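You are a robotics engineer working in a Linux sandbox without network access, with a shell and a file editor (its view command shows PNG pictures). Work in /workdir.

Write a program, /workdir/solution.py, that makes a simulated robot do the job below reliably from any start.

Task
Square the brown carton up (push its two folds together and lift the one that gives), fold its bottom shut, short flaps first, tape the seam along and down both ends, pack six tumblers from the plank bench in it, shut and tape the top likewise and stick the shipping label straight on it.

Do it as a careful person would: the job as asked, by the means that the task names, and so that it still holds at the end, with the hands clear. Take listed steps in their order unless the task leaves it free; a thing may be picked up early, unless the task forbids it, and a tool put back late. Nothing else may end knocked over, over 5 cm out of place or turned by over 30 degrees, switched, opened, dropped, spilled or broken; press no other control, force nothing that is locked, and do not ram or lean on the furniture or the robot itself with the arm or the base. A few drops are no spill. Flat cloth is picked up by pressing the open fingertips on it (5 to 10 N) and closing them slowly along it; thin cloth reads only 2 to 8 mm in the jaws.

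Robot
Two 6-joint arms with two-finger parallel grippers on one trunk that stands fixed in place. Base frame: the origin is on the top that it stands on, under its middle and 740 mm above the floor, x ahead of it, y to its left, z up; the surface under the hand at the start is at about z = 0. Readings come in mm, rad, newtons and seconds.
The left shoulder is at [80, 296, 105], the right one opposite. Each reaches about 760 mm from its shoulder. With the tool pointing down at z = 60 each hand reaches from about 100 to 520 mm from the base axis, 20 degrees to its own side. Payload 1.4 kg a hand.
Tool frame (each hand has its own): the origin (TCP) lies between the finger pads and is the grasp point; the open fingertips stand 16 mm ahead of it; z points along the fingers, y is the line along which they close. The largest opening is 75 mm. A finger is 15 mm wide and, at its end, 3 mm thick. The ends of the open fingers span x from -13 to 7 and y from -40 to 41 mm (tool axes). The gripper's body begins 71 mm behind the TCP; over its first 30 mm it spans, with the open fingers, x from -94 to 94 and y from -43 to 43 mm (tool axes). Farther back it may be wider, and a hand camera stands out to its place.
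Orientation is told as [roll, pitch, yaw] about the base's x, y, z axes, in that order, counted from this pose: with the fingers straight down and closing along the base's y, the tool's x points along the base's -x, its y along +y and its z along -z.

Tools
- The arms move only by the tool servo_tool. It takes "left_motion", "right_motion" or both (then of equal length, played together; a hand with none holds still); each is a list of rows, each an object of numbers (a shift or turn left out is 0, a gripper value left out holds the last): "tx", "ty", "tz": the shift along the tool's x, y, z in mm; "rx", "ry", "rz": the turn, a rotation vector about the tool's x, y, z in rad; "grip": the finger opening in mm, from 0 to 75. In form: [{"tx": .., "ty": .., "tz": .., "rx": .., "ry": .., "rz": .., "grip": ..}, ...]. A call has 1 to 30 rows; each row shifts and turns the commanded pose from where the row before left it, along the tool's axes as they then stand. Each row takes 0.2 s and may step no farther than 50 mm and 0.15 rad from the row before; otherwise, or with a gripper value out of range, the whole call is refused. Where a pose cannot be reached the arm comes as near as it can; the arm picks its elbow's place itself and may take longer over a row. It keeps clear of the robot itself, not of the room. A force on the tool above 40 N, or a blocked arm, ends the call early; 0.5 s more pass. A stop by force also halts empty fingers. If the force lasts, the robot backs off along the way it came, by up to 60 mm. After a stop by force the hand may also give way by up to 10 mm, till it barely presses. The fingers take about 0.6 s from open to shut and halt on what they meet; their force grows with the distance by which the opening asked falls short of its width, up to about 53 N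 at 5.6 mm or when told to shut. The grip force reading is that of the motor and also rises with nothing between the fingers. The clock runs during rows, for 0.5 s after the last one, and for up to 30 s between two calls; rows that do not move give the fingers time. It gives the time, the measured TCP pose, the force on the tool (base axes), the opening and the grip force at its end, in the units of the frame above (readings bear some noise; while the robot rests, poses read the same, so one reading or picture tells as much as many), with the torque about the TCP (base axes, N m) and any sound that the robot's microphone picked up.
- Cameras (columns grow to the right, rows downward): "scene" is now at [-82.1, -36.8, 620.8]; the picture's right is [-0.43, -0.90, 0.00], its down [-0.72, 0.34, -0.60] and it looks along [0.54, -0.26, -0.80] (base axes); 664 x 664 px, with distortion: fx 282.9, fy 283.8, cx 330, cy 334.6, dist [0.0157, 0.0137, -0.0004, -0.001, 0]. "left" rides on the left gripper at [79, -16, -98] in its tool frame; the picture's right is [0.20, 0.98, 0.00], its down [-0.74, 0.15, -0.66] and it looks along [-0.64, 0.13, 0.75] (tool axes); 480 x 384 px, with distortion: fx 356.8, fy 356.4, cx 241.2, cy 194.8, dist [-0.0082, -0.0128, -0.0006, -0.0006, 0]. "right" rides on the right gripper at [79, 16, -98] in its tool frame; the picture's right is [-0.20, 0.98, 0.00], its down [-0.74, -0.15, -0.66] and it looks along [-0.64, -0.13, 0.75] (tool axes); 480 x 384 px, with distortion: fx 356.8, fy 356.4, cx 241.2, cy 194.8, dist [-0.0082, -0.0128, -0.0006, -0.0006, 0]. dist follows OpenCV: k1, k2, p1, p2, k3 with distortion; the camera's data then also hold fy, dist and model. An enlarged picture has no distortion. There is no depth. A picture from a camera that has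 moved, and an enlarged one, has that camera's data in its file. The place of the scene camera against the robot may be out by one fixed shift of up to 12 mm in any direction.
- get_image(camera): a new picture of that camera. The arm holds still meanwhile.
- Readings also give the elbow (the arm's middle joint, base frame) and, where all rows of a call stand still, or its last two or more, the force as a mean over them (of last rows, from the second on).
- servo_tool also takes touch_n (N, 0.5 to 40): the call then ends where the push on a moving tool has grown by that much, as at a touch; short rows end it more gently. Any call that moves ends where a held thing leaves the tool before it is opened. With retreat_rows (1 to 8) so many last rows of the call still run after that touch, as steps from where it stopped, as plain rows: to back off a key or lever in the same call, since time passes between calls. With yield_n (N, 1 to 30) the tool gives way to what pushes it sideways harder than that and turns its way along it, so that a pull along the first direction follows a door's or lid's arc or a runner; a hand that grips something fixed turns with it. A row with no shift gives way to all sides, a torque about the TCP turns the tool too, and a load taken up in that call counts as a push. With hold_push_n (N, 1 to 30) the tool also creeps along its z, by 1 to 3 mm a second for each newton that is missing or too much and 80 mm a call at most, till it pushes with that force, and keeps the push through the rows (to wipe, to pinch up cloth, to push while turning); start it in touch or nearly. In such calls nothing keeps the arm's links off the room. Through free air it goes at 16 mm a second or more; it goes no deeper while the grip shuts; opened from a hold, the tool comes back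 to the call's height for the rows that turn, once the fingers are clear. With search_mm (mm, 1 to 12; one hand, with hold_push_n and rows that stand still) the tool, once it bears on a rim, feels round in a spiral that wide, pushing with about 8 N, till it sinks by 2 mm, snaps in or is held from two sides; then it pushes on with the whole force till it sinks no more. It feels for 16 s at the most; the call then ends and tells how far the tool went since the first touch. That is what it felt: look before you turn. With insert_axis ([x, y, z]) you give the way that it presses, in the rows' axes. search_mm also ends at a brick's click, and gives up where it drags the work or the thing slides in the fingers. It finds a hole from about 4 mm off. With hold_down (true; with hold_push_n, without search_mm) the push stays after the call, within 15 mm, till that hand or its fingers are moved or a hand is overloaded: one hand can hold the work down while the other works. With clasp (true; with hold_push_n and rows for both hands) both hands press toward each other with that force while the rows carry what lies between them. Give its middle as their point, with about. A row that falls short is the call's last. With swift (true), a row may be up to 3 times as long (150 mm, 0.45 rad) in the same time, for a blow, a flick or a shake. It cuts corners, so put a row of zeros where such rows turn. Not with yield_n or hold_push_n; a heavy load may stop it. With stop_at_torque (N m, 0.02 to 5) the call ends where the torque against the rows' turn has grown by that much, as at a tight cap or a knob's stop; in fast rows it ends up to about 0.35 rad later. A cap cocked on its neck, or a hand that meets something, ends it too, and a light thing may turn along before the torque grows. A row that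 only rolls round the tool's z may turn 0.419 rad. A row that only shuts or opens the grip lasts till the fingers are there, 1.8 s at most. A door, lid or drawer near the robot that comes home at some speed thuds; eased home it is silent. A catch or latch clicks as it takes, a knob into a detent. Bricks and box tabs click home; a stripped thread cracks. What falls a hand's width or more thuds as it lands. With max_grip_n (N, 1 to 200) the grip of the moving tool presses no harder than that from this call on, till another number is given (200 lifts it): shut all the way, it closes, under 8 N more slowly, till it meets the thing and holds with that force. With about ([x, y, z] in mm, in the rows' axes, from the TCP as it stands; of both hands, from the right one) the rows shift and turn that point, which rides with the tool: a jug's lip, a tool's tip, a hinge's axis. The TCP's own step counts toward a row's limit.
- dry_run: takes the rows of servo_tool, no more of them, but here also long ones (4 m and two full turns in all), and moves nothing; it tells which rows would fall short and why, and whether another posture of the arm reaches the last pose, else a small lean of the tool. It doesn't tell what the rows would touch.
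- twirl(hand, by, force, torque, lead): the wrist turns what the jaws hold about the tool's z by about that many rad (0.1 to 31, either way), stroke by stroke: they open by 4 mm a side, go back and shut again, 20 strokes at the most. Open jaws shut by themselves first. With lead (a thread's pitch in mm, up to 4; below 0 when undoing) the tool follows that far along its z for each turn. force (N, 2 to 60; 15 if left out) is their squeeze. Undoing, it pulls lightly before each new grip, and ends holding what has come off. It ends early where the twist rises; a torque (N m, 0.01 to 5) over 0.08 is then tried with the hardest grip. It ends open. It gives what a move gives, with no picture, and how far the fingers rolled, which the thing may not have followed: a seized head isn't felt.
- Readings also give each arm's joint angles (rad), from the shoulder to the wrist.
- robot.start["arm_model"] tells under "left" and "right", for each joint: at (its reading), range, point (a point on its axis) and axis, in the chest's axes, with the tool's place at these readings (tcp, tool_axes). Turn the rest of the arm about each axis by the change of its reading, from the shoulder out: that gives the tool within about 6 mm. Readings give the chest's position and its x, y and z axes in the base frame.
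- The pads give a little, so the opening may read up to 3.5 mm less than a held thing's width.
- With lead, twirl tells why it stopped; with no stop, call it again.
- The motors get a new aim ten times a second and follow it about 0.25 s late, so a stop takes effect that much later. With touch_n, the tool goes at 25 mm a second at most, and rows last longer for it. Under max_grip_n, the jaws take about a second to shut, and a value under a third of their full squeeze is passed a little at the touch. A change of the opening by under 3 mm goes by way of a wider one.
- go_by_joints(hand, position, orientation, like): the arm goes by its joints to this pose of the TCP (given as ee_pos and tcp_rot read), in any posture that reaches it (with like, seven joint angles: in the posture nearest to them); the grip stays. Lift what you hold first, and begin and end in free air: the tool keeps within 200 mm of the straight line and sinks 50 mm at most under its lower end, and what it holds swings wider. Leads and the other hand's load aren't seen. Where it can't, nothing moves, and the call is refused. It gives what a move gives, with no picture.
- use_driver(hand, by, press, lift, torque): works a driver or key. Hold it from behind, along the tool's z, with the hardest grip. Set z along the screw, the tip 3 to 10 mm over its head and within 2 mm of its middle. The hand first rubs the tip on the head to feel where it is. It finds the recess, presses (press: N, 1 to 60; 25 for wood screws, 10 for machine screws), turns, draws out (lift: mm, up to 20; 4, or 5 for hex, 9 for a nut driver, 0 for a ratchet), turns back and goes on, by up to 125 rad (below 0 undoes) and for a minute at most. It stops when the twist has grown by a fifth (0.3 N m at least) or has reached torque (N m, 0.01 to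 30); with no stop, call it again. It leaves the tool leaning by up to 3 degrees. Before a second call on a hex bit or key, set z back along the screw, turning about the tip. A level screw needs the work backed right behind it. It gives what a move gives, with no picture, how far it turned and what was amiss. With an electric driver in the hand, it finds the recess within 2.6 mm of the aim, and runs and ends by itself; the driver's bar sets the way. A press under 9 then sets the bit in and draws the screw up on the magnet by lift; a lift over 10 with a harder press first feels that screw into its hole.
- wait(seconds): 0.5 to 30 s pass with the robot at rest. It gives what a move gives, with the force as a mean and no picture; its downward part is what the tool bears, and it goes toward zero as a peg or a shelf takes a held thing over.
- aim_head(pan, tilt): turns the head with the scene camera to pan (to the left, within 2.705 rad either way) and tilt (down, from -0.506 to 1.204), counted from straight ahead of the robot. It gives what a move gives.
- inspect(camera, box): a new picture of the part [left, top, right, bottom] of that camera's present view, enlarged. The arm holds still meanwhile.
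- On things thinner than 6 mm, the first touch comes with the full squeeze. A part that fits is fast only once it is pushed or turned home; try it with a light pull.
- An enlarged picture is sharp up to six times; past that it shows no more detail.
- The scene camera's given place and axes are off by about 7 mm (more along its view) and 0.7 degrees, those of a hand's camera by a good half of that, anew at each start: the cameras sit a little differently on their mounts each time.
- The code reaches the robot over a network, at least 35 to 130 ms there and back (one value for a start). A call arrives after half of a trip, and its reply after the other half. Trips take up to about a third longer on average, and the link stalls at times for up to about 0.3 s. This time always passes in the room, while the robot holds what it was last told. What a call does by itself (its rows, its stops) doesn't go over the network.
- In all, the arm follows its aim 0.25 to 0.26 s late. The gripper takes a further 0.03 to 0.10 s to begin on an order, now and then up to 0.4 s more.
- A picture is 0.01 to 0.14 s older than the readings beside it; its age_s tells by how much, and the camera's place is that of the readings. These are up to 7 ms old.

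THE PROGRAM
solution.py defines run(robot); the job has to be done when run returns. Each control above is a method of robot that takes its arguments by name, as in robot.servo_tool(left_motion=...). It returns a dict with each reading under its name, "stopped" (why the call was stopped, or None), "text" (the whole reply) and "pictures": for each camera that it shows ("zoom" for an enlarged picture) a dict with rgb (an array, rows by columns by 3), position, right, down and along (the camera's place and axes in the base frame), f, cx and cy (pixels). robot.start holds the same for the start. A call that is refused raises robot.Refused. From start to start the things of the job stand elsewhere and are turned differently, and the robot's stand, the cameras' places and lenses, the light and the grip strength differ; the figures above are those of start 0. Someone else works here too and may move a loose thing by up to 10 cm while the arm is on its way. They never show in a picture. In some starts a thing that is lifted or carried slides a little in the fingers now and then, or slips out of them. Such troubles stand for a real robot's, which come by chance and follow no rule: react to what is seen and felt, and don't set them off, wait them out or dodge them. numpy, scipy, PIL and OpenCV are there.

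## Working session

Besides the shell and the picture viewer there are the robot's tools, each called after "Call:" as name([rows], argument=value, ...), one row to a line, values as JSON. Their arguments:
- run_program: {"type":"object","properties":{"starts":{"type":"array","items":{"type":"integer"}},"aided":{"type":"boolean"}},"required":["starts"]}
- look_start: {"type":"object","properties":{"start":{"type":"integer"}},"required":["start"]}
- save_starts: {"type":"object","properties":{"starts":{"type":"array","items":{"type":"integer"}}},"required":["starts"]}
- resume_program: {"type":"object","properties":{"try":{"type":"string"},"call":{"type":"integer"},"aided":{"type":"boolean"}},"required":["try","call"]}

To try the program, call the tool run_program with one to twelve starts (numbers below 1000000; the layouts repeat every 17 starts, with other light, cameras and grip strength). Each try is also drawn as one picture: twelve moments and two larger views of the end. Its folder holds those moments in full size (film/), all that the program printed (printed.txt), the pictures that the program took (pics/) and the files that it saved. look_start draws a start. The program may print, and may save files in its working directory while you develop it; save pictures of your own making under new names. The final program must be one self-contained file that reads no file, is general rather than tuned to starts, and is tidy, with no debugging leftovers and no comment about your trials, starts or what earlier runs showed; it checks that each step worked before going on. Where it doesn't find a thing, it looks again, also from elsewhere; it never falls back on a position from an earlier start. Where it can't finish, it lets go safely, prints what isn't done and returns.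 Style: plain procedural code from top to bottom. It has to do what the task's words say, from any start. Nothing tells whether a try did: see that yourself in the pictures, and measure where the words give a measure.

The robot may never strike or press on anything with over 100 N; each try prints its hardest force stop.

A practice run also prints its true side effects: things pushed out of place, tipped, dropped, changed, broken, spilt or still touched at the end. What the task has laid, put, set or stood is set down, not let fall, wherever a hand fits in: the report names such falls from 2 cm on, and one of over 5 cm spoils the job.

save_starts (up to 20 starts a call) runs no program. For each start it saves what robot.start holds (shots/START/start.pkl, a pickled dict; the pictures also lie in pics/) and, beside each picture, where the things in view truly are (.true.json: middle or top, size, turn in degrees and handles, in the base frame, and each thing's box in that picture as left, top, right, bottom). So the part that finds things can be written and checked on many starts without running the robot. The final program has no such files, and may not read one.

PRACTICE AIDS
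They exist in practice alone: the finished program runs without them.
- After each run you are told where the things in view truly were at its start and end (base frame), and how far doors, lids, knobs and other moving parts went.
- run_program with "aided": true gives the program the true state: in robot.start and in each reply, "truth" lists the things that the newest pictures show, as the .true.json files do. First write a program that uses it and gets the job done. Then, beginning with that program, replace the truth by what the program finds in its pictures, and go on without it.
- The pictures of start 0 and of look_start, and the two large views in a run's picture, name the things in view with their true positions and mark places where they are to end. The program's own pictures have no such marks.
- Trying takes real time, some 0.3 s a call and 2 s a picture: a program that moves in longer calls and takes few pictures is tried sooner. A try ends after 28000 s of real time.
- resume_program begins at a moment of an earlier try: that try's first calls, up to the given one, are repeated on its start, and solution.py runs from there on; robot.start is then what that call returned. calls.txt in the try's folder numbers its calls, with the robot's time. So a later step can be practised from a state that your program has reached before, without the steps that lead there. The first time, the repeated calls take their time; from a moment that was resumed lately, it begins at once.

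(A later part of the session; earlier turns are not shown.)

```bash
cd /workdir; cat src/b_room.py src/c_cam.py
```

```text
# ---------------------------------------------------------------- room to move

TIP = vec(3, 0, 16)


def hand_points(hand, opening):
    """Points on the outline of a gripper and its camera, in the tool's frame."""
    points = []
    for s in (1, -1):
        for x, z, thick in ((7, 16, 2), (-4, 16, 2), (7, -15, 7), (-35, -15, 7), (7, -40, 18), (-62, -42, 18),
                            (-92, -58, 27), (-45, -58, 27), (7, -58, 27)):
            points += [(x, s * opening / 2, z), (x, s * min(opening / 2 + thick, 56), z)]
        points += [(x, s * 43, z) for x in (-92, -45, 5) for z in (-70, -95)]
    points += [(-CRANK + 30 * np.cos(a), 30 * np.sin(a), z) for a in np.arange(8) * np.pi / 4 for z in (-120, -155, -190)]
    side = -16 * SIDE[hand]
    points += [vec(90, side, -116) + 18 * s * axis for s in (1, -1) for axis in np.eye(3)]
    return np.array(points + [(x, side / 2, -123) for x in (10, 35, 60)], float)


def line_distance(points, a, b):
    share = np.clip((points - a) @ (b - a) / ((b - a) @ (b - a)), 0, 1)
    return np.linalg.norm(points - a - share[:, None] * (b - a), axis=1).min()


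def postures(hand, T, outline):
    """Points of a hand and its arm, as they truly stand and as the robot reckons them, with the thickness around each."""
    q = true_joints(hand, T)
    clouds = []
    for angles, shift in ((q, STATE['shift'][hand]), (q - joint_error(hand, q), 0)):
        tool, joints = arm_chain(hand, angles)
        arm = joints[:-1, None] + np.linspace(0, 1, 6)[:, None] * np.diff(joints, axis=0)[:, None]
        clouds.append(np.vstack([arm.reshape(-1, 3), apply(tool, outline)]) + shift)
    return clouds, np.r_[np.full(24, 36), np.zeros(len(outline))]


def body_room(hand, clouds, outline):
    margin = min(clouds[0][24:][outline[:, 2] < -30, 2].min() - 5, clouds[0][12:24, 2].min() - 45)
    foot = vec(60, 300 * SIDE[hand], 0)
    for cloud, shift in zip(clouds, (STATE['shift'][hand], 0)):
        arm, points = cloud[:24], cloud[24:]
        margin = min(margin, line_distance(points - shift, foot, foot + 110 * Z) - 72,
                     line_distance(points, arm[0], arm[5]) - 57, line_distance(points, 0 * Z, 600 * Z) - 32,
                     line_distance(points, 0 * Z, 30 * Z) - 55, line_distance(arm, 0 * Z, 600 * Z) - 62)
    return margin


def room(hand, T, outline):
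    """The least of a pose's margins, in mm: to the bench, to the robot's own body and (scaled) to the joints' limits."""
    margin = 100 * reach_margin(hand, T)
    return margin if margin < 0 else min(margin, body_room(hand, postures(hand, T, outline)[0], outline))


def raised(hand, T, height):
    """The pose that much higher, leaning away from the arm's base as little as the wrist allows."""
    across = unit(np.cross(T[:3, 3] - [60, 300 * SIDE[hand], 0], Z))
    poses = [pose(T[:3, 3] + height * Z, turn_matrix(tilt * across) @ T[:3, :3]) for tilt in np.arange(0, 0.8, 0.04)]
    return next((U for U in poses if reach_margin(hand, U) > 0.08), poses[0])


def solid(centre, yaw, size):
    """An upright box that the arms keep clear of."""
    return inverse(pose(centre, rz(yaw))), np.asarray(size, float) / 2


def solid_distance(points, box):
    over = np.abs(apply(box[0], points)) - box[1]
    return np.linalg.norm(np.maximum(over, 0), axis=-1) + np.minimum(over.max(-1), 0)


def arm_at(hand, T=None, opening=None):
    """The points of an arm, for the other one to keep clear of."""
    return postures(hand, aim(hand) if T is None else T, hand_points(hand, gap(hand) if opening is None else opening))


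def clearance(hand, T, outline, ignore=(), other=None, floor=-np.inf):
    """Like room, and also to the things on the bench, to the other arm, and of the lowest point to a floor."""
    margin = 100 * reach_margin(hand, T)
    if margin < 0:
        return margin - 30
    clouds, thick = postures(hand, T, outline)
    margin = min(margin + 15, body_room(hand, clouds, outline))
    load = apply(T, STATE['held'][hand])
    points, around = np.vstack([clouds[0], load]), np.r_[thick, np.zeros(len(load))]
    margin = min(margin, points[:, 2].min() - floor)
    for name, box in STATE['solids'].items():
        if name not in ignore:
            margin = min(margin, (solid_distance(points, box) - around).min())
    if other is not None:
        for own, size, theirs in ((points, around, other[0][0]), (clouds[1], thick, other[0][1])):
            margin = min(margin, (cdist(own, theirs) - size[:, None] - other[1]).min() - 10)
    return margin


def joint_ways(first, last):
    """Lists of joint angles to pass: straight, then more and more raised, then by ever wider detours."""
    yield [first, last]
    lift = vec(0, 1, 1, 1, 1, 0)
    for up, over in sorted(itertools.product((0, 0.3, 0.6, 1), repeat=2), key=sum)[1:]:
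        yield [first] + [q + share * lift * (PARKED - q) for q, share in ((first, up), (last, over)) if share] + [last]
    chance = np.random.default_rng(0)
    for spread in np.linspace(0.15, 0.7, 300):
        vias = first + np.outer((0.3, 0.7), last - first) + spread * (chance.normal(size=6) + chance.normal(size=(2, 6)) / 2)
        yield [first, *np.clip(vias, Q_LOW + 0.25, Q_HIGH - 0.25), last]


def plan_way(hand, goal, opening, other):
    """The first of these ways that keeps 25 mm from everything, or as much as its ends allow."""
    outline = hand_points(hand, opening)
    ends = [(T[:3, 3], clearance(hand, T, outline, other=other, floor=0)) for T in (aim(hand), goal)]
    best = (-np.inf, None)
    for way in joint_ways(true_joints(hand, aim(hand)), true_joints(hand, goal)):
        spare = np.inf
        for q in np.vstack([np.linspace(a, b, 2 + int(np.abs(b - a).max() / 0.07))[1:] for a, b in zip(way, way[1:])]):
            T = true_pose(hand, q)
            needed = min(25, *(margin - 4 + 0.15 * np.linalg.norm(T[:3, 3] - end) for end, margin in ends))
            spare = min(spare, clearance(hand, T, outline, other=other, floor=0) - needed)
            if spare < best[0]:
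                break
        best = max(best, (spare, way), key=lambda option: option[0])
        if spare >= 0:
            break
    if best[0] < 0 or min(m for _, m in ends) < 8: print('   tight way', hand, round(best[0]), [round(m) for _, m in ends])  # DEV
    if best[0] < -18:
        raise Trouble('no free way for the %s arm' % hand)
    return joint_path(hand, best[1])


def travel(grips=None, **goals):
    """Takes one hand or both through free air to poses that may lie far off."""
    paths = {}
    for hand, goal in goals.items():
        if reach_margin(hand, goal) < 0:
            raise Trouble('the %s hand cannot reach its goal' % hand)
        opening = max((grips or {}).get(hand, 0), gap(hand))
        paths[hand] = plan_way(hand, goal, opening, None if OTHER[hand] in goals else arm_at(OTHER[hand]))
    count = max(map(len, paths.values()))
    paths = {h: p + p[-1:] * (count - len(p)) for h, p in paths.items()}
    if len(paths) == 2 and min(clearance('left', A, hand_points('left', 75), STATE['solids'], arm_at('right', B, 75))
                               for A, B in list(zip(paths['left'], paths['right']))[2:-2] or [goals.values()]) < 0:
        for hand, goal in goals.items():
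            travel(grips, **{hand: goal})
    elif play(paths, grips):
        raise Trouble('an arm met something on its way')


def park(*hands):
    travel(**{h: true_pose(h, PARKED) for h in hands})


def roomiest(hand, ways, opening=0, ignore=(), other=None, extra=lambda T: np.inf):
    """Of several lists of poses, the first with ample clearance or else the clearest, and its margin."""
    outline = hand_points(hand, opening)
    best = (-np.inf, None)
    for way in ways:
        margin = 25
        for T in way:
            margin = min(margin, clearance(hand, T, outline, ignore, other), extra(T))
            if margin <= best[0]:
                break
        else:
            best = (margin, way)
    return best


# ---------------------------------------------------------------- cameras

def camera_from(picture):
    """A picture with its camera's pose as told by the robot."""
    return {'rgb': picture['rgb'], 'dist': np.array(picture.get('dist', np.zeros(5)), float),
            'K': np.array([[picture['f'], 0, picture['cx']], [0, picture.get('fy', picture['f']), picture['cy']], [0, 0, 1]]),
            'T': pose(picture['position'], Rotation.from_matrix(
                np.column_stack([picture['right'], picture['down'], picture['along']])).as_matrix())}


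def look(name, box=None):
    """A new picture (enlarged if a box is given) with the calibrated pose of its camera."""
    if box is None:
        reading = STATE['robot'].get_image(camera=name)
    else:
        reading = STATE['robot'].inspect(camera=name, box=[float(b) for b in box])
    view = camera_from(reading['pictures'][name if box is None else 'zoom'])
    if name == 'scene':
        view['T'] = view['T'] @ STATE['scene_fix']
    else:
        view['in_tool'] = inverse(read_pose(name)) @ view['T'] @ STATE['mount'][name]
        view['T'] = where(name) @ view['in_tool']
    STATE['truth'] = reading.get('truth')  # DEV
    DEV_VIEW(name, view)  # DEV
    return view


def project(view, points):
    c = apply(inverse(view['T']), points)
    x, y = c[..., 0] / np.maximum(c[..., 2], 1e-3), c[..., 1] / np.maximum(c[..., 2], 1e-3)
    k1, k2, p1, p2, k3 = view['dist']
    if view['dist'].any():
        x, y = np.clip(x, -3, 3), np.clip(y, -3, 3)
        r2 = np.minimum(x * x + y * y, 3.5)
        g = 1 + r2 * (k1 + r2 * (k2 + r2 * k3))
        x, y = x * g + 2 * p1 * x * y + p2 * (r2 + 2 * x * x), y * g + p1 * (r2 + 2 * y * y) + 2 * p2 * x * y
    K = view['K']
    return np.stack([K[0, 0] * x + K[0, 2], K[1, 1] * y + K[1, 2]], -1)


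def camera_rays(view, pixels):
    flat = cv2.undistortPoints(np.asarray(pixels, float).reshape(-1, 1, 2), view['K'], view['dist']).reshape(-1, 2)
    return np.column_stack([flat, np.ones(len(flat))])


def hit_level(T, rays, z=0.0):
    d = rays @ T[:3, :3].T
    return T[:3, 3] + d * ((z - T[2, 3]) / np.minimum(d[:, 2], -1e-6))[:, None]


def on_level(view, pixels, z=0.0):
    return hit_level(view['T'], camera_rays(view, pixels), z)


def sample(view, points, image=None):
    """The picture's values at points in space, and whether they lie in it."""
    image = view['rgb'] if image is None else image
    uv = project(view, points).astype(np.float32)
    inside = (uv >= 0).all(-1) & (uv[..., 0] <= image.shape[1] - 1) & (uv[..., 1] <= image.shape[0] - 1)
    return cv2.remap(image, uv[..., 0], uv[..., 1], cv2.INTER_LINEAR, borderMode=cv2.BORDER_REPLICATE), inside


def level_grid(x0, x1, y0, y1, cell, z=0.0):
    """Points of a level plane, laid out as seen from above with x up and y to the left."""
    xs, ys = np.meshgrid(np.arange(x1, x0, -cell), np.arange(y1, y0, -cell), indexing='ij')
    return np.stack([xs, ys, np.full(xs.shape, float(z))], -1)


def look_at(points, margin=12, least=110):
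    """An enlarged scene picture that holds these points."""
    whole = STATE['overview']
    uv = project(whole, points).reshape(-1, 2)
    size = whole['rgb'].shape[0]
    side = min(size, max(least, np.ptp(uv, axis=0).max() + 2 * margin))
    corner = np.clip((uv.min(0) + uv.max(0) - side) / 2, 0, size - side)
    return look('scene', [*corner, *(corner + side)])


def bench_features(view, grid):
    """Features of the bench's grain: their places on the bench and their descriptors."""
    image, inside = sample(view, grid)
    grey = np.log(cv2.cvtColor(image, cv2.COLOR_RGB2GRAY).astype(np.float32) + 10)
    grey = cv2.GaussianBlur(grey, (0, 0), 1.2) - cv2.GaussianBlur(grey, (0, 0), 15)
    soft = cv2.GaussianBlur(image, (0, 0), 3).astype(np.float32)
    brown = soft[..., 0] > 1.3 * soft[..., 2] + 5
    mask = cv2.erode((inside & brown).astype(np.uint8), np.ones((13, 13), np.uint8))
    keys, descriptors = cv2.SIFT_create(contrastThreshold=0.02).detectAndCompute(
        np.clip(128 + 500 * grey, 0, 255).astype(np.uint8), mask)
    if descriptors is None:
        return np.zeros((0, 3)), np.zeros((0, 128), np.float32)
    at = np.array([k.pt for k in keys])
    return grid[0, 0] + at[:, 1:] * (grid[1, 0] - grid[0, 0]) + at[:, :1] * (grid[0, 1] - grid[0, 0]), descriptors


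def match_features(a, b, within):
    """Pairs of bench points from two feature sets that agree on one plane."""
    if min(len(a[0]), len(b[0])) < 10:
        return None
    near = np.zeros((len(a[0]), len(b[0])), np.uint8)
    for i, place in enumerate(a[0]):
        near[i] = np.abs(b[0][:, :2] - place[:2]).max(1) < within
    pairs = np.array([(m[0].queryIdx, m[0].trainIdx) for m in cv2.BFMatcher().knnMatch(a[1], b[1], 2, near)
                      if m and m[0].distance < (0.75 * m[1].distance if len(m) == 2 else 260)])
    if len(pairs) < 20:
        return None
    pa, pb = a[0][pairs[:, 0]], b[0][pairs[:, 1]]
    good = cv2.findHomography(pa[:, :2], pb[:, :2], cv2.RANSAC, 2.0)[1].ravel() > 0
    return (pa[good], pb[good]) if good.sum() >= 20 else None
```

```bash
cd /workdir; cat src/d_cal.py src/f_turn.py src/g_tumbler.py
```

```text
# ---------------------------------------------------------------- calibration

HOME = vec(0.0, 0.44, 1.3, 1.42, 1.57, 0.0)
PARKED = vec(0.15, -0.55, 1.2, 1.1, 1.57, 0.0)
HEAD = (-0.25, 1.0)
BENCH_TILES = [(60, 300, -330, -10), (60, 300, -10, 310), (300, 580, -330, -10), (300, 580, -10, 310)]
CALIBRATION_POSES = [(0.87, -0.13, 1.78, 1.4, 1.6, -1.68), (1.03, -0.46, 1.81, 1.09, 2.15, -1.8),
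                     (1.05, -0.31, 2.24, 0.61, 2.28, -1.49), (1.49, 0.29, 1.46, 1.38, 2.34, -1.82),
                     (1.2, -0.1, 1.8, 1.2, 2.0, -0.7), (0.9, -0.2, 1.9, 1.35, 1.5, 0.2),
                     (0.78, 0.47, 1.44, 1.4, 0.82, 1.14), (1.0, 0.16, 1.28, 1.34, 1.66, 1.82),
                     (0.5, -0.46, 2.17, 0.5, 0.81, 1.83), (0.39, -0.01, 1.91, 1.26, 0.99, 1.79)]


def calibrated_poses(x, scene_T, hand_views):
    """The cameras' poses for a guess x of all errors, each in units of its usual size."""
    fix = {'scene_fix': pose(9 * x[:3], turn_matrix(0.01 * x[3:6])), 'offset': {}, 'shift': {}, 'mount': {},
           'sag': 0.003 * np.r_[0, 0.4 + 0.6 * x[6], 1.5 + x[7], 1.5 + 2 * x[8], 0, 0]}
    for hand, own in (('left', x[9:24]), ('right', x[24:39])):
        fix['offset'][hand] = own[:6] * [0.02, 0.02, 0.025, 0.06, 0.04, 0.04]
        fix['mount'][hand] = pose(3 * own[6:9], turn_matrix(0.006 * own[9:12]))
        fix['shift'][hand] = 6 * own[12:] + (fk(hand, HOME) - fk(hand, HOME + fix['offset'][hand]))[:3, 3]
    poses = []
    for view in hand_views:
        hand = view['hand']
        tool = fk(hand, view['q'] + fix['offset'][hand] + fix['sag'] * view['load'])
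        poses.append(shifted(tool, fix['shift'][hand]) @ view['in_tool'] @ fix['mount'][hand])
    return fix, scene_T @ fix['scene_fix'], poses


def calibration_errors(x, scene_T, hand_views):
    _, scene, poses = calibrated_poses(x, scene_T, hand_views)
    errors = []
    for view, T in zip(hand_views, poses):
        seen = apply(inverse(T), hit_level(scene, view['scene_rays']))
        errors.append((seen[:, :2] / seen[:, 2:] - view['rays'][:, :2] / view['rays'][:, 2:]).ravel() * 350)
    return np.concatenate(errors)


def solve_calibration(tiles, hand_views):
    scene_T, x = tiles[0]['T'], np.zeros(39)
    grid = level_grid(40, 580, -350, 330, 1.0)
    for within, scales in ((110, (10, 2)), (6, (1.5,))):
        _, scene, poses = calibrated_poses(x, scene_T, hand_views)
        places, descriptors = [], []
        for tile, (x0, x1, y0, y1) in zip(tiles, BENCH_TILES):
            found = bench_features(tile | {'T': scene}, level_grid(x0 - 15, x1 + 15, y0 - 15, y1 + 15, 1.0))
            own = ((found[0][:, :2] >= [x0, y0]) & (found[0][:, :2] < [x1, y1])).all(1)
            places.append(found[0][own])
            descriptors.append(found[1][own])
        bench = np.vstack(places), np.vstack(descriptors)
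        useful = []
        for view, T in zip(hand_views, poses):
            pairs = match_features(bench_features(view | {'T': T}, grid), bench, within)
            if pairs is not None:
                some = np.linspace(0, len(pairs[0]) - 1, min(50, len(pairs[0]))).astype(int)
                useful.append(view | {'rays': apply(inverse(T), pairs[0][some]),
                                      'scene_rays': apply(inverse(scene), pairs[1][some])})
        if min(sum(v['hand'] == hand for v in useful) for hand in SIDE) < 5:
            raise Trouble('the hand cameras do not make out the bench')
        for scale in scales:
            def cost(x):
                e = calibration_errors(x, scene_T, useful)
                return np.r_[np.sign(e) * scale * np.sqrt(np.log1p((e / scale) ** 2)) / 3, x]
            x = least_squares(cost, x, max_nfev=12).x
        spread = np.median(np.abs(calibration_errors(x, scene_T, useful)))
        print('calibration', len(useful), spread, x.round(1))  # DEV
    if spread > 2:
        raise Trouble('the cameras do not agree with the arms')
    return calibrated_poses(x, scene_T, hand_views)[0]


def calibrate():
    """Finds the joints' offsets and the cameras' true places from the bench's grain, seen by all cameras."""
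    swing(left=PARKED, right=PARKED)
    STATE['robot'].aim_head(pan=HEAD[0], tilt=HEAD[1])
    overview = STATE['overview'] = look('scene')
    tiles = [look_at(level_grid(x0 - 15, x1 + 15, y0 - 15, y1 + 15, 10)) for x0, x1, y0, y1 in BENCH_TILES]
    hand_views = []
    for hand in SIDE:
        for goal in CALIBRATION_POSES:
            swing(**{hand: goal})
            q = ik(hand, read_pose(hand))[0]
            hand_views.append(look(hand) | {'hand': hand, 'q': q, 'load': gravity_load(hand, q)})
        swing(**{hand: PARKED})
    STATE.update(solve_calibration(tiles, hand_views))
    overview['T'] = overview['T'] @ STATE['scene_fix']


# ---------------------------------------------------------------- turning the carton over

def fingers_at(tip, R, point=TIP):
    return pose(np.asarray(tip, float) - R @ point, R)


def on_wall(spot, inward, twist, lean):
    """Both fingertips on an upright wall, their line twisted from level and the hand leaning over it."""
    closing = turn_matrix(twist) @ np.cross(Z, inward)
    return fingers_at(spot, tool_axes(np.cos(lean) * inward + np.sin(lean) * np.cross(closing, inward), closing))


def clasp_path(hand, spots, turns, inward, opening):
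    """Poses that keep both fingertips on a wall while it turns, with the hand leaning where the arm has most room."""
    outline = hand_points(hand, opening)
    knots = [0, len(spots) // 2, len(spots) - 1]
    options = []
    for first in np.linspace(0.25, 0.75, 11):
        best = [max((min(room(hand, on_wall(spots[k] - back * inward, inward, turns[k] - first * turns[-1], lean), outline)
                         for back in (-15, 12)), lean) for lean in np.radians([15, 22, 30, 37])) for k in knots]
        options.append((min(best)[0], first, [lean for _, lean in best]))
    margin, first, leans = max(options)
    print('clasp', hand, round(margin), first, np.degrees(leans))  # DEV
    return [on_wall(spot, inward, turn - first * turns[-1], np.interp(k, knots, leans))
            for k, (spot, turn) in enumerate(zip(spots, turns))]


def roll_over(start, end, axis, half, outline, angle, opening=30):
    """Clasps two opposite walls and turns the carton by a quarter about the line between the hands."""
    shares = np.r_[0, np.linspace(0, 0.82, 8), 0.82, 1]
    lifts = np.r_[0, np.full(8, 18), 0, -3]
    centres = [vec(*(start + share * (end - start)), lift - (outline @ turn_matrix(axis * angle * share).T)[:, 2].min())
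               for share, lift in zip(shares, lifts)]
    turns = [axis * angle * min(share, 0.82) for share in shares]
    inward = {h: -SIDE[h] * axis for h in SIDE}
    paths = {h: clasp_path(h, [c - half * inward[h] for c in centres], turns, inward[h], opening) for h in SIDE}
    above = {h: on_wall(centres[0] - (half + 20) * inward[h] + 110 * Z, inward[h], 0 * Z, 0.65) for h in SIDE}
    travel({h: opening for h in SIDE}, **above)
    move(**{h: shifted(paths[h][0], -12 * inward[h]) for h in SIDE})
    pushes = np.r_[np.full(len(shares) - 1, 6), 3]
    held = {h: [pushing(h, T, push * inward[h] + 0.5 * Z) for T, push in zip(paths[h], pushes)] for h in SIDE}
    move(step=6, **{h: held[h][0] for h in SIDE})
    snap()  # DEV
    move(step=12, turn=0.07, **{h: held[h][1:6] for h in SIDE})
    snap(); show('left'); show('right')  # DEV
    move(step=12, turn=0.07, **{h: held[h][6:] for h in SIDE})
    snap()  # DEV
    move(step=8, **{h: shifted(paths[h][-1], -12 * inward[h]) for h in SIDE})
    move(**{h: on_wall(centres[-1] - (half + 25) * inward[h] + 90 * Z, inward[h], 0 * Z, 0.65) for h in SIDE})


def yaw_of(T):
    return np.arctan2(T[1, 0], T[0, 0])


def note_carton(carton, height):
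    STATE['solids']['carton'] = solid((*carton[:2, 3], height / 2), yaw_of(carton), (208, 148, height))


def carry_poses(hand, start, goal, half, height):
    """Poses for clasping the wall on the hand's side, half from the middle, from one place to another."""
    def at(frame, out, up, lean):
        return frame @ on_wall(vec(0, SIDE[hand] * (half + out), height + up), -SIDE[hand] * Y, 0 * Z, lean)

    return roomiest(hand, ([at(start, 25, 70, lean), at(start, 14, 0, lean), at(start, 0, 0, lean),
                            at(goal, 0, 0, lean), at(goal, 16, 0, lean), at(goal, 25, 70, lean)]
                           for lean in (0.65, 0.5, 0.8, 0.35)), 45, ['carton'])


def carry(start, goal, half, height):
    """Clasps the carton between both hands and sets it down elsewhere."""
    poses = {h: carry_poses(h, start, goal, half, height)[1] for h in SIDE}
    travel({h: 45 for h in SIDE}, **{h: poses[h][0] for h in SIDE})
    move(step=20, **{h: poses[h][1] for h in SIDE})
    move(step=8, **{h: [pushing(h, shifted(poses[h][k], up * Z), -5 * SIDE[h] * frame[:3, 1])
                        for k, frame, up in ((2, start, 0), (2, start, 8), (3, goal, 8), (3, goal, 0))] + [poses[h][4]]
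                    for h in SIDE})
    move(step=20, **{h: poses[h][5] for h in SIDE})


def turn_by_flap(start, goal, rim):
    """Holds an upright long flap and slides the carton from one pose on the bench to another."""
    options = []
    for hand, side, place, tilt, roll, end in itertools.product(
            SIDE, (1, -1), (-70, 0, 70), (-0.7, -0.5, 0.5, 0.7), (0, np.pi), (goal, goal @ pose(R=rz(np.pi)))):
        grasp = pose((place, 72 * side, rim - 20), ry(tilt) @ rz(roll) @ TOOL_DOWN)
        clear = pose((place, 72 * side, rim + 20), ry(np.sign(tilt) * 1.0) @ rz(roll) @ TOOL_DOWN)
        outline = hand_points(hand, 30)
        body = apply(grasp, outline[outline[:, 2] < -65])
        poses = [start @ clear, *(between(start, end, share) @ grasp for share in np.linspace(0, 1, 5)), end @ clear]
        if (body[np.abs(body[:, 0]) < 115, 2] > rim + 8).all() and min(reach_margin(hand, T) for T in poses) > 0:
            options.append((min(room(hand, T, outline) for T in poses), hand, poses))
    margin, hand, poses = max(options, key=lambda option: option[0])
    print('turn by flap', margin, hand, poses[1][:3, 2:].T, poses[-2][:3, 2:].T)  # DEV
    travel({hand: 36}, **{hand: poses[0]})
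    move(step=15, **{hand: poses[1]})
    set_grip(hand, 0, max_grip_n=200)
    move(turn=0.08, **{hand: [shifted(T, 3 * Z) for T in poses[1:-1]] + [poses[-2]]})
    set_grip(hand, 36)
    move(**{hand: poses[-1]})
    swing(**{hand: PARKED})


# ---------------------------------------------------------------- tumblers

GLASS_RADIUS, GLASS_HEIGHT, GLASS_GRIP = 24.5, 58.0, 49.0


def leaning(azimuth, tilt):
    """Fingers that point down and, by tilt, toward the azimuth; their closing line stays level."""
    return rz(azimuth) @ ry(-tilt) @ TOOL_DOWN


def note_tumbler(name, spot):
    STATE['solids'][name] = solid((*spot[:2], GLASS_HEIGHT / 2), 0, (46, 46, GLASS_HEIGHT))


def tumbler_grasp(hand, spot, tilt, ignore):
    """The roomiest pose with that tilt for holding a tumbler at a spot on the bench, and its margin."""
    outline = hand_points(hand, 68)
    outward = np.arctan2(spot[1] - 300 * SIDE[hand], spot[0] - 60)
    best = (-np.inf, None)
    for turn in np.radians([0, 20, -20, 40, -40, 60, -60, 80, -80, 100, -100]):
        grasp = pose((*spot[:2], GLASS_GRIP), leaning(outward + turn, tilt))
        margin = min(20, *(clearance(hand, T, outline, ignore) for T in (grasp, raised(hand, grasp, 65))))
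        if margin > best[0] + 1:
            best = (margin, grasp)
    return best


def take_tumbler(hand, name, grasp):
    """Grips a tumbler and lifts it. Tells whether the hand holds it."""
    travel({hand: 68}, **{hand: raised(hand, grasp, 65)})
    move(step=15, **{hand: grasp})
    set_grip(hand, 0, max_grip_n=15)
    STATE['solids'].pop(name, None)
    held = where(hand)
    ring = [(*(held[:2, 3] + GLASS_RADIUS * vec(np.cos(a), np.sin(a))), z) for a in np.arange(6) * np.pi / 3 for z in (0, 58)]
    STATE['held'][hand] = apply(inverse(held), ring)
    STATE['grip_height'] = held[2, 3]
    move(step=20, **{hand: raised(hand, grasp, 65)})
    return gap(hand) > 35


def put_tumbler(hand, name, place):
    place = shifted(place, (STATE['grip_height'] - place[2, 3]) * Z)
    travel(**{hand: raised(hand, place, 65)})
    move(step=15, **{hand: [shifted(place, 8 * Z), shifted(place, -2 * Z)]})
    set_grip(hand, 68)
    STATE['held'][hand] = np.zeros((0, 3))
    move(step=20, **{hand: raised(hand, place, 65)})
    note_tumbler(name, place[:3, 3])


def well_path(hand, carton, x, y, heights):
    """Poses above one another in the open carton, tilted only as far as the wrist needs at each height."""
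    path = []
    for z in heights:
        poses = (carton @ pose((x, y, z), leaning(-SIDE[hand] * np.pi / 2, tilt)) for tilt in np.arange(0, 0.9, 0.04))
        path.append(next(T for T in poses if reach_margin(hand, T) > 0.05))
    return path


def pack_tumbler(hand, carton, end):
    """Sets the held tumbler down in the hand's own row, and pushes it into the corner at that end (0: the middle)."""
    y, floor = 39 * SIDE[hand], 9 if end else 5
    seat = floor + STATE['grip_height']
    path = well_path(hand, carton, 38 * end, y, (245, 215, 185, 155, 120, seat + 10, seat - 2))
    travel(**{hand: path[0]})
    move(step=15, **{hand: path[1:]})
    show(hand); snap(BOX)  # DEV
    set_grip(hand, 58)
    STATE['held'][hand] = np.zeros((0, 3))
    move(step=15, **{hand: path[4]})
    if end:
        shove = well_path(hand, carton, 0, y, (120, 56)) + well_path(hand, carton, 46 * end, y, (56,))
        set_grip(hand, 0, max_grip_n=200)
        move(step=15, **{hand: shove[:2]})
        move(step=6, **{hand: shove[2]})
        show(hand)  # DEV
        path = well_path(hand, carton, 25 * end, y, (245, 215, 185, 155, 120, 70))
    move(step=20, **{hand: path[::-1][-6 if end else -4:]})
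```

```bash
cd /workdir; cat src/h_flaps.py src/i_tape.py dev.py e.py devlib.py b o build.py
```

```text
# ---------------------------------------------------------------- flaps

def tip_in(frame, hand):
    return apply(inverse(frame), apply(where(hand), TIP))


def at_top_end(hand, carton, inward, z):
    """The fingertips at the hand's own end of the upright carton, measured from that short flap's hinge."""
    if hand == 'left':
        return carton @ fingers_at((102 - inward, 33, 91 + z), leaning(-np.pi / 2, 0.35))
    return carton @ fingers_at((inward - 102, 12, 91 + z), leaning(1.05, 0.9) @ rz(-1.0))


def crease_top_short_flaps(carton):
    """Each hand in turn folds its flap down onto the tumblers, while the other backs the carton's far end."""
    travel({h: 0 for h in SIDE}, **{h: raised(h, at_top_end(h, carton, -22, 46), 50) for h in SIDE})
    move(step=15, **{h: at_top_end(h, carton, -22, 46) for h in SIDE})
    for hand, stop in OTHER.items():
        inward = -SIDE[hand] * carton[:3, 0]
        move(step=15, **{stop: at_top_end(stop, carton, -20, -12)})
        steer(stop, at_top_end(stop, carton, -3, -12), -1.5 * inward)
        lead = 0 * Z
        for depth, z in ((12, 48), (24, 48), (42, 40)):
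            lead = steer(hand, at_top_end(hand, carton, depth, z), 4 * inward, lead)
            carton = carton @ pose((tip_in(carton, stop)[0] - 106 * SIDE[stop], 0, 0))
            print('carton', carton[:2, 3]); snap(BOX)  # DEV
        steer(hand, at_top_end(hand, carton, 48, 15), inward - 3 * Z)
        bear_down(hand, at_top_end(hand, carton, 42, -14), 6)
        move(step=15, **{stop: [at_top_end(stop, carton, -20, -12), at_top_end(stop, carton, -22, 46)]})
        STATE['robot'].wait(seconds=2)
        snap(BOX)  # DEV
        move(step=15, **{hand: [at_top_end(hand, carton, 40, 46), at_top_end(hand, carton, -22, 46)]})
    snap(BOX)  # DEV
    return carton


def hold_top_short_flaps(carton):
    """Leaves one open finger of the left hand on each short flap."""
    def holder(x, z):
        return at_top_end('left', carton, 102 - x, z)

    move(grips={'left': 75}, left=holder(20, 55), right=at_top_end('right', carton, 38, 46))
    steer('right', at_top_end('right', carton, 38, -8), -3 * Z, within=3, rounds=3)
    lead = steer('left', holder(15, 8), -2 * Z, within=3)
    snap(BOX)  # DEV
    lead = steer('left', holder(0, -3), -2 * Z, lead, within=2, rounds=4)
    move(step=15, right=[at_top_end('right', carton, 34, 15), at_top_end('right', carton, -22, 46)])
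    lead = steer('left', holder(0, -4), -4 * Z, lead, within=2.5)
    move(left=shifted(pushing('left', holder(0, -4), -4 * Z - 2.5 * carton[:3, 1]), lead))
    snap(BOX)  # DEV


def long_flap_poses(hand, carton, hinge, other):
    """Poses for the closed fingers on a long flap: beside it, along its fold, and off it again."""
    spots = ((-25, 90), (-25, 60), (-10, 60), (18, 56), (38, 46), (43, 20), (42, 2), (35, 40), (10, 75))
    side = SIDE[hand]
    turns = (rz(yaw * side) @ leaning(-side * np.pi / 2, lean) @ rz(-side * roll)
             for lean in (1.05, 0.85, 1.2) for yaw in (0.4, 0, 0.7) for roll in (1.5, 1.0, 0))
    margin, poses = roomiest(hand, ([carton @ fingers_at((0, side * (72 - inward), hinge + z), R) for inward, z in spots[:5]]
                                    for R in turns), ignore=['carton'], other=other)
    print('long flap', hand, margin)  # DEV
    return [fingers_at(apply(carton, (0, side * (72 - inward), hinge + z)), poses[0][:3, :3]) for inward, z in spots]


def fold_top_long_flaps(carton):
    """The right long flap takes the short ones over from the left hand, which then folds the other."""
    poses = {}
    for hand in ('right', 'left'):
        inward = -SIDE[hand] * carton[:3, 1]
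        way = poses[hand] = long_flap_poses(hand, carton, 95, arm_at(OTHER[hand]))
        travel({hand: 0}, **{hand: way[0]})
        move(step=15, **{hand: way[1:3]})
        lead = steer(hand, way[3], 4.5 * inward - 2 * Z)
        snap(BOX)  # DEV
        steer(hand, way[4], 3 * inward - 3 * Z, lead)
        snap(BOX)  # DEV
        if hand == 'right':
            move(step=15, left=[shifted(where('left'), 25 * Z), raised('left', shifted(where('left'), 12 * inward), 125)])
            snap(BOX)  # DEV
        steer(hand, way[5], inward - 4 * Z)
        bear_down(hand, way[6], 10)
        snap(BOX)  # DEV
    STATE['robot'].wait(seconds=4)
    move(step=15, **{h: poses[h][7:] for h in SIDE})
    snap(BOX)  # DEV


# ---------------------------------------------------------------- taping

ROLLER, ROLL, ROLL_RADIUS = vec(231, -34, 0), vec(125, 26.5, 0), 54.0
GUN_GRIP = pose((25, 0, -2), np.diag([1.0, -1, -1]) @ ry(0.17))
GUN_OUTLINE = np.array([centre + (radius * np.cos(a), radius * np.sin(a), z) for z in (-26, 26)
                        for centre, radius, count in ((ROLL, ROLL_RADIUS, 10), (ROLLER, 12, 4), (vec(219, -9, 0), 3, 1))
                        for a in np.arange(count) * 2 * np.pi / count] + [(u, 0, z) for u in (-64, 0) for z in (-16, 16)])


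def gun_pose(carton, along, z, slope):
    """The gun with its roller that far along the seam toward the robot, its handle raised by slope (degrees)."""
    c, s = np.cos(np.radians(slope)), np.sin(np.radians(slope))
    return carton @ fingers_at((-along, 0, z), np.array([[c, s, 0], [0, 0, -1], [-s, c, 0]]), ROLLER)


def palm_pose(carton, x, y, z, lean, yaw=0.0):
    """The left hand's fingers laid across the seam, with their straight edges down."""
    return carton @ on_wall(vec(x, y, z + 4), rz(yaw) @ -Y, 0 * Z, lean)


def take_gun(gun):
    grasp = gun @ GUN_GRIP
    travel({'right': 62}, right=raised('right', grasp, 80))
    move(step=15, right=shifted(grasp, 30 * Z))
    steer('right', grasp, within=2.5)
    set_grip('right', 0, max_grip_n=200)
    if not 17 < gap('right') < 27:
        raise Trouble('the tape gun is not in the fingers')
    held = inverse(gun) @ where('right')
    grip = STATE['gun grip'] = pose((held[0, 3], 0, held[2, 3]), np.diag([1.0, -1, -1]) @ ry(np.arcsin(held[0, 2])))
    STATE['held']['right'] = apply(inverse(grip), GUN_OUTLINE)
    STATE['load']['right'] = (3.6, apply(inverse(grip), (105, 10, 0)))
    STATE['solids'].pop('gun', None)
    move(step=15, right=[shifted(grasp, 30 * Z), raised('right', grasp, 100)])


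def put_gun_back(gun):
    place = gun @ STATE['gun grip']
    travel(right=raised('right', place, 100))
    move(step=15, right=shifted(place, 20 * Z))
    lead = steer('right', shifted(place, 8 * Z), within=3)
    move(step=5, right=shifted(place, lead - 4 * Z))
    STATE['load']['right'], STATE['held']['right'] = (0, None), np.zeros((0, 3))
    move(step=5, right=shifted(place, lead))
    set_grip('right', 62)
    move(step=20, right=[shifted(place, 30 * Z), raised('right', place, 80)])


def tape_seam(carton, top):
    """The left hand holds the flaps shut; the gun rolls up the far end, along the seam and down the near end."""
    grip, lean = STATE['gun grip'], 0.1 if top > 130 else 0.2
    roller = apply(inverse(grip), ROLLER)

    def roll(*stations):
        move(step=8, turn=0.06, right=[
            pushing('right', gun_pose(carton, along, top + z, slope) @ grip, -onward * carton[:3, 0] - down * Z, roller)
            for along, z, slope, onward, down in stations])
        print(stations[-1], apply(inverse(carton) @ where('right'), roller).round() - top * Z, STATE['reading'].get('heard')); snap(BOX)  # DEV
        return str(STATE['reading'].get('heard'))

    def palm(x, y, z, push, lean):
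        return pushing('left', palm_pose(carton, x, y, top + z, lean), -push * Z, (7, 0, 16 + min(y, 0)))

    travel({'left': 50}, left=palm(-30, -32, 75, 0, lean))
    move(step=10, left=[palm(-30, -32, 30, 2, lean), palm(-30, -32, 0, 5, lean), palm(-30, -30, 0, 11, lean)])
    note_carton(carton, top)
    travel(right=gun_pose(carton, -132, top + 40, 88) @ grip)
    roll((-132, -52, 88, 0, 0), (-116, -52, 88, 0, 0), (-116, -52, 88, 4, 0))
    roll((-116, -10, 88, 4, -1), (-116, 6, 88, 3, -2))
    roll((-108, 14, 88, 2, -1), (-92, 14, 88, 1, 0))
    roll((-80, 12, 88, 1, 3), (-45, 12, 88, 1, 4))
    move(step=12, left=[palm(-30, -30, 0, 2, lean), palm(-30, -30, 20, 0, lean), palm(0, 55, 25, 0, 0.5),
                        palm(0, 55, 0, 4, 0.5), palm(0, 55, 0, 13, 0.5)])
    roll((0, 12, 65, 1, 4), (40, 12, 50, 1, 4), (95, 12, 35, 1, 4))
    roll((104, 12, 30, 1, 3), (112, 12, 30, 1, 1), (126, 8, 30, 0, 0), (126, -14, 30, 0, 0))
    roll((116, -14, 30, -3, 0), (116, -16, 30, -6, 1), (116, -55, 30, -6, 1))
    cut = any('snap' in roll((116, -55, slope, -4, 0)) for slope in (42, 52, 62))
    roll((135, -55, 50, 0, 0), (145, 30, 55, 0, 0))
    move(step=15, left=[palm(0, 55, 0, 2, 0.5), palm(0, 70, 60, 0, 0.5)])
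    return cut
# ---- development harness (never part of the final program)
import pickle, time, json, os, traceback
np.set_printoptions(precision=2, suppress=True, linewidth=220)
DEV = {'calls': 0, 't0': time.time()}
class Counted:
    def __init__(s, robot): s._r = robot; s.start = robot.start; s.Refused = robot.Refused
    def __getattr__(s, name):
        f = getattr(s._r, name)
        def g(**kw):
            DEV['calls'] += 1
            r = f(**kw)
            if name == 'servo_tool':
                with open('log.pkl', 'ab') as o: pickle.dump((DEV['calls'], dict(STATE['command']), {k: v for k, v in r.items() if k != 'pictures'}), o)
            return r
        return g
def DEV_VIEW(name, view):
    os.makedirs('views', exist_ok=True)
    pickle.dump({k: v for k, v in view.items() if k != 'rgb'} | {'name': name, 'truth': STATE.get('truth'), 'hands': {h: where(h) for h in SIDE}, 'q': {h: ik(h, read_pose(h))[0] for h in SIDE}, 'gaps': {h: gap(h) for h in SIDE}}, open('views/%03d.pkl' % DEV['calls'], 'wb'))
    view['call'] = DEV['calls']
    cv2.imwrite('views/%03d.png' % DEV['calls'], view['rgb'][..., ::-1], [cv2.IMWRITE_PNG_COMPRESSION, 1])
def mark(name):
    pickle.dump(({k: v for k, v in STATE.items() if k != 'robot'}, DEV['calls']), open('mark_%s.pkl' % name, 'wb'))
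    print('MARK', name, 'call', DEV['calls'], 'clock', STATE['reading']['clock'], 'real', round(time.time() - DEV['t0']))
def restore(run, name):
    st, DEV['calls'] = pickle.load(open('/workdir/runs/%s/mark_%s.pkl' % (run, name), 'rb'))
    STATE.update(st)
    STATE['reading'] = dict(STATE['reading'])
def show(h, tag=''):
    T = where(h); C = aim(h)
    print(tag, h, 'p', T[:3, 3].round(1), 'p-cmd', (T[:3, 3] - C[:3, 3]).round(1), 'rot', np.degrees(turn_vector(T[:3, :3] @ C[:3, :3].T)).round(1), 'F', force(h), 'gap', gap(h), STATE['reading'][h + '_grip_force'])
def truth(*keys):
    return [t for t in (STATE.get('truth') or []) if any(k in t['name'] for k in keys)]
def angles():
    short = lambda n: ''.join({'back': 'K', 'bottom': 'b', 'top': 't', 'flap': '', 'wall': ''}.get(w, w[0].upper()) for w in n.split()[2:]) or 'C'
    print('  ', ' '.join(sorted('%s=%s' % (short(t['name']), t.get('now') if 'now' in t else (t.get('centre') or t.get('top'), t.get('yaw'), t.get('tilt'))) for t in truth('brown carton'))).replace('.0,', ',').replace(', ', ','))
def down(yaw=0, tilt=0, az=None):
    az = yaw if az is None else az
    return rz(az) @ ry(-tilt) @ rz(yaw - az) @ TOOL_DOWN
def goto(grips=None, **ps):
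    qs = {}
    for h, T in ps.items():
        q = true_joints(h, T); assert reach_margin(h, T) > 0, (h, T, q); qs[h] = q
    return swing(grips, **qs)
def run(robot):
    begin(Counted(robot))
    try:
        experiment()
    except Exception:
        print(traceback.format_exc()[-1200:])
    mark('end')
def dirn(az,t): return vec(np.sin(t)*np.cos(az),np.sin(t)*np.sin(az),-np.cos(t))
def tipped(tip,R): return pose(np.asarray(tip,float)-R@[3,0,16],R)
def hand_pts(h,g=0):
    P=[]
    for s in (1,-1):
        for x,z,th in ((7,16,2),(-4,16,2),(7,-15,7),(-35,-15,7),(7,-40,18),(-62,-42,18),(-92,-58,27),(-92,-70,27),(7,-58,27),(7,-70,27),(-45,-58,27)):
            P+=[(x,s*g/2,z),(x,s*(g/2+th),z)]
        P+=[(x,s*43,z) for x in (-92,-45,5) for z in (-70,-95)]
    P+=[(-44+30*np.cos(a),30*np.sin(a),z) for a in np.arange(0,6.28,0.785) for z in (-120,-150,-190)]
    cy=-16*SIDE[h]
    P+=[(90+a,cy+b,-116+c) for a,b,c in ((18,0,0),(-18,0,0),(0,15,0),(0,-15,0),(0,0,18),(0,0,-18))]+[(x,cy/2,-123) for x in (10,35,60)]
    return np.array(P,float)
def clear(h,T,g=0):
    P=apply(T,hand_pts(h,g)); q,m=ik(h,T); J=arm_chain(h,q)[1]
    body=P[hand_pts(h,g)[:,2]<-30]
    def seg(a,b):
        t=np.clip((P-a)@(b-a)/((b-a)@(b-a)),0,1); return np.linalg.norm(P-a-t[:,None]*(b-a),axis=1).min()
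    return dict(reach=round(m,2),bench=round(body[:,2].min()),base=round(seg(vec(60,300*SIDE[h],0),vec(60,300*SIDE[h],110))-50),upper=round(seg(J[0],J[1])-35),mast=round(seg(vec(0,0,0),vec(0,0,600))-45))
def wedge(az,t,up=1):
    """closing line in the vertical plane of the tilt"""
    a=dirn(az,t); return tool_axes(a,up*Z)
rad=np.radians
def snap(pts=((40,200,0),(300,-220,0),(40,-220,0),(300,200,150))):
    v=look_at(pts); angles(); return v
def tip(h,y=0): return apply(where(h),[3,y,16])
def feel(h,by,n=9,y=0):
    s=move(**{h:shifted(aim(h),by)},step=5,options={'touch_n':n}); print('feel',h,tip(h,y).round(1),bool(s)); return tip(h,y)
def at(p,R,local): return pose(np.asarray(p,float)-R@np.asarray(local,float),R)
def gun_at(p,az,e):
    d=vec(np.cos(az),np.sin(az),0); u=-(np.cos(e)*d+np.sin(e)*Z); w=-np.sin(e)*d+np.cos(e)*Z
    return at(p,np.column_stack([u,w,np.cross(u,w)]),ROLLER)
def wrench(h):
    qc=ik(h,STATE['command'][h])[0]; q=ik(h,read_pose(h))[0]
    return ((q-qc)*STIFFNESS).round(2)
def gunpose(): return where('right')@inverse(STATE['grip'])
def gshow(tag=''):
    G=gunpose(); print(tag,'roller',apply(G,ROLLER).round(1),'elev',np.degrees(np.arcsin(-G[2,0])).round(1),'lean',np.degrees(np.arcsin(G[2,2])).round(1),'F',force('right'),'gap',gap('right'),[l for l in STATE['reading']['text'].split('\n') if 'sound' in l or 'heard' in l])
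def gun_cmd(p,az,e,F=(0,0,0)):
    return pushing('right',gun_at(p,az,rad(e))@STATE['grip'],F,apply(inverse(STATE['grip']),ROLLER))
def eye(h,p,target,roll=0):
    """tool pose whose camera sits at p and looks at target; best roll"""
    M=inverse(read_pose(h))@camera_from(STATE['start_pics'][h])['T'] if 0 else CAM_IN_TOOL[h]
    best=None
    for r in np.arange(-3.1,3.1,0.1):
        T=pose(p,tool_axes(np.asarray(target,float)-p,Z+1e-3)@rz(r))@inverse(M); m=reach_margin(h,T); c=clear(h,T,0)
        sc=min(m,0.4)+0.002*T[2,3] if c['bench']>25 and c['base']>30 and c['upper']>30 and c['mast']>0 and T[2,3]>40 and m>0.05 else -9
        if best is None or sc>best[0]: best=(sc,T)
    assert best[0]>-9
    return best[1]
CAM_IN_TOOL={h:pose((79,-16*s,-98),Rotation.from_matrix(np.array([[0.2*s,0.98,0],[-0.74,0.15*s,-0.66],[-0.64,0.13*s,0.75]]).T).as_matrix()) for h,s in SIDE.items()}
def gun_on(p,d,N,e):
    d=unit(d); N=unit(N); e=rad(e); u=-(np.cos(e)*d+np.sin(e)*N); w=-np.sin(e)*d+np.cos(e)*N
    return at(p,np.column_stack([u,w,np.cross(u,w)]),ROLLER)
def gun_push(G,F=(0,0,0)): return pushing('right',G@STATE['grip'],F,apply(inverse(STATE['grip']),ROLLER))
def said():
    t=[l for l in STATE['reading']['text'].split('\n') if not l.startswith(('left_','right_','clock','chest','head'))]
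    print('SAID',[l[:160] for l in t][:4])
def find_R(h,tips,azs,tilts,g=0,extra=None):
    best=None
    for az in azs:
        for t in tilts:
            for r in np.arange(-3.1,3.1,0.2):
                R=down(az,t)@rz(r); sc=9
                for p in tips:
                    T=tipped(p,R); m=reach_margin(h,T)
                    if m<0.03: sc=-9; break
                    c=clear(h,T,g); sc=min(sc,m,(c['bench']-10)/100,(c['base']-25)/100,(c['upper']-25)/100,(c['mast']+10)/100)
                    if extra: sc=min(sc,extra(T))
                if best is None or sc>best[0]: best=(sc,R,az,t,r)
    print('find_R',np.round([best[0],*best[2:]],2)); return best[1]
def rect(a,b,fw=X): return np.array([s*a*fw+t*b*Z for s in (1,-1) for t in (1,-1)])
BOX=((100,150,0),(300,-150,0),(100,-150,230),(300,150,230),(100,150,230))
def flap_pose(hinge,inw,th,r,lean,F=0,lift=0):
    th=rad(th); along=np.cos(th)*Z+np.sin(th)*inw; n=np.cos(th)*inw-np.sin(th)*Z
    return on_wall(hinge+r*along-(2+lift)*n,inw,0*Z,np.pi/2-rad(lean)),F*n

def palm(p,inw,lean=0.12): return on_wall(p,inw,0*Z,lean)
DRY=os.getcwd()=='/tmp/dry'
def true_carton(expect):
    if DRY: return expect
    t=truth('carton inside')[0]; yaw=rad(t['yaw']); e=np.arctan2(expect[1,0],expect[0,0])
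    return pose((*t['top'][:2],0),rz(e+wrap(2*(yaw-e))/2))
def experiment():
    restore('045_start2','end')
    C=pose((182.7,-39.7,0),rz(rad(11))); note_carton(C,143); STATE['C']=C
    gun=pose((87,-527,29),rz(rad(15)))
    take_gun(gun); look('right'); mark('ready')
    print(tape_seam(C,97)); mark('taped')
    park('left'); put_gun_back(gun); park('right'); snap(BOX)
    look_at([(340,-110,75),(480,20,75),(340,20,0)])
import glob,pickle,sys
exec(''.join(open(f).read() for f in sorted(glob.glob('/workdir/src/*.py'))))
np.set_printoptions(precision=2,suppress=True,linewidth=220)
from mont import mont
def rundir(r): return sorted(glob.glob(f'/workdir/runs/{r}*'))[-1]
def loadview(run,n):
    d=rundir(run); v=pickle.load(open(f'{d}/views/{n:03d}.pkl','rb'))
    v['rgb']=cv2.imread(f'{d}/views/{n:03d}.png')[...,::-1].copy(); return v
def viewlist(run): return sorted(int(f.split('/')[-1][:-4]) for f in glob.glob(rundir(run)+'/views/*.pkl'))
def down(yaw=0, tilt=0, az=None):
    az = yaw if az is None else az
    return rz(az) @ ry(-tilt) @ rz(yaw - az) @ TOOL_DOWN
def logs(run):
    out=[]
    with open(rundir(run)+'/log.pkl','rb') as f:
        while True:
            try: out.append(pickle.load(f))
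            except EOFError: return out
rad=np.radians
def blank(): STATE.update(sag=np.zeros(6), load={h:(0,None) for h in SIDE}, offset={h:np.zeros(6) for h in SIDE}, shift={h:np.zeros(3) for h in SIDE},held={h:np.zeros((0,3)) for h in SIDE},solids={})
def dense(hand,g):
    P=hand_points(hand,g); ex=[]
    for s in (1,-1):
        prof=[(16,2,-4),(0,4.5,-19),(-15,7,-35),(-28,12,-48),(-42,18,-62),(-50,22,-77),(-58,27,-92),(-70,27,-92)]
        ex+=[(x,s*min(g/2+th,56),z) for z,th,x0 in prof for x in np.linspace(x0,7,6)]
        ex+=[(x,s*43,z) for z in (-75,-95) for x in np.linspace(-92,5,6)]
    return np.vstack([P,ex])
def forces(run,mark='end',lo=0,hi=9999,point=TIP):
    st,_=pickle.load(open(rundir(run)+'/mark_%s.pkl'%mark,'rb')); STATE.update(st)
    for n,cmd,r in logs(run):
        if not lo<=n<=hi: continue
        out=[]
        for h in SIDE:
            qc=ik(h,cmd[h])[0]; q=ik(h,read_pose(h,r))[0]; tau=(qc-q)*STIFFNESS
            J=jacobian(h,q,point)[:3]*1e-3; w=1/np.array([1,1,1,.15,.15,.15])
            F=np.linalg.lstsq(J.T*w[:,None],tau*w,rcond=None)[0]
            out.append('%s tip %s F %s'%(h[0],apply(to_true(h,read_pose(h,r)),point).round(),F.round(1)))
        print(n,' | '.join(out))
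#!/bin/bash
cd /workdir; python3 build.py e.py && python3 dry.py | sed -E 's/ +short \[[^]]*\]//g' | grep -v '^$'
#!/bin/bash
d=$(ls -d /workdir/runs/* | tail -1); echo $d; sed -E 's/ +short / ~/g; s/ (K|L|R|Kb|Fb|Lb|Rb)=(8[7-9]|90)[.0-9]*//g; s/C=\(\[[^)]*\) //; s/,None//g' $d/printed.txt | grep -v '^$' | cut -c1-${1:-330}
import sys,glob
src=''.join(open(f).read() for f in sorted(glob.glob('/workdir/src/*.py')))
if sys.argv[1]=='final':
    src='\n'.join(l for l in src.split('\n') if '# DEV' not in l)
else:
    src=src.replace('\ndef run(robot)','\ndef final_run(robot)')+'\n'+open('/workdir/dev.py').read()+'\n'+open(sys.argv[1]).read()
compile(src,'solution.py','exec')
open('/workdir/solution.py','w').write(src)
```

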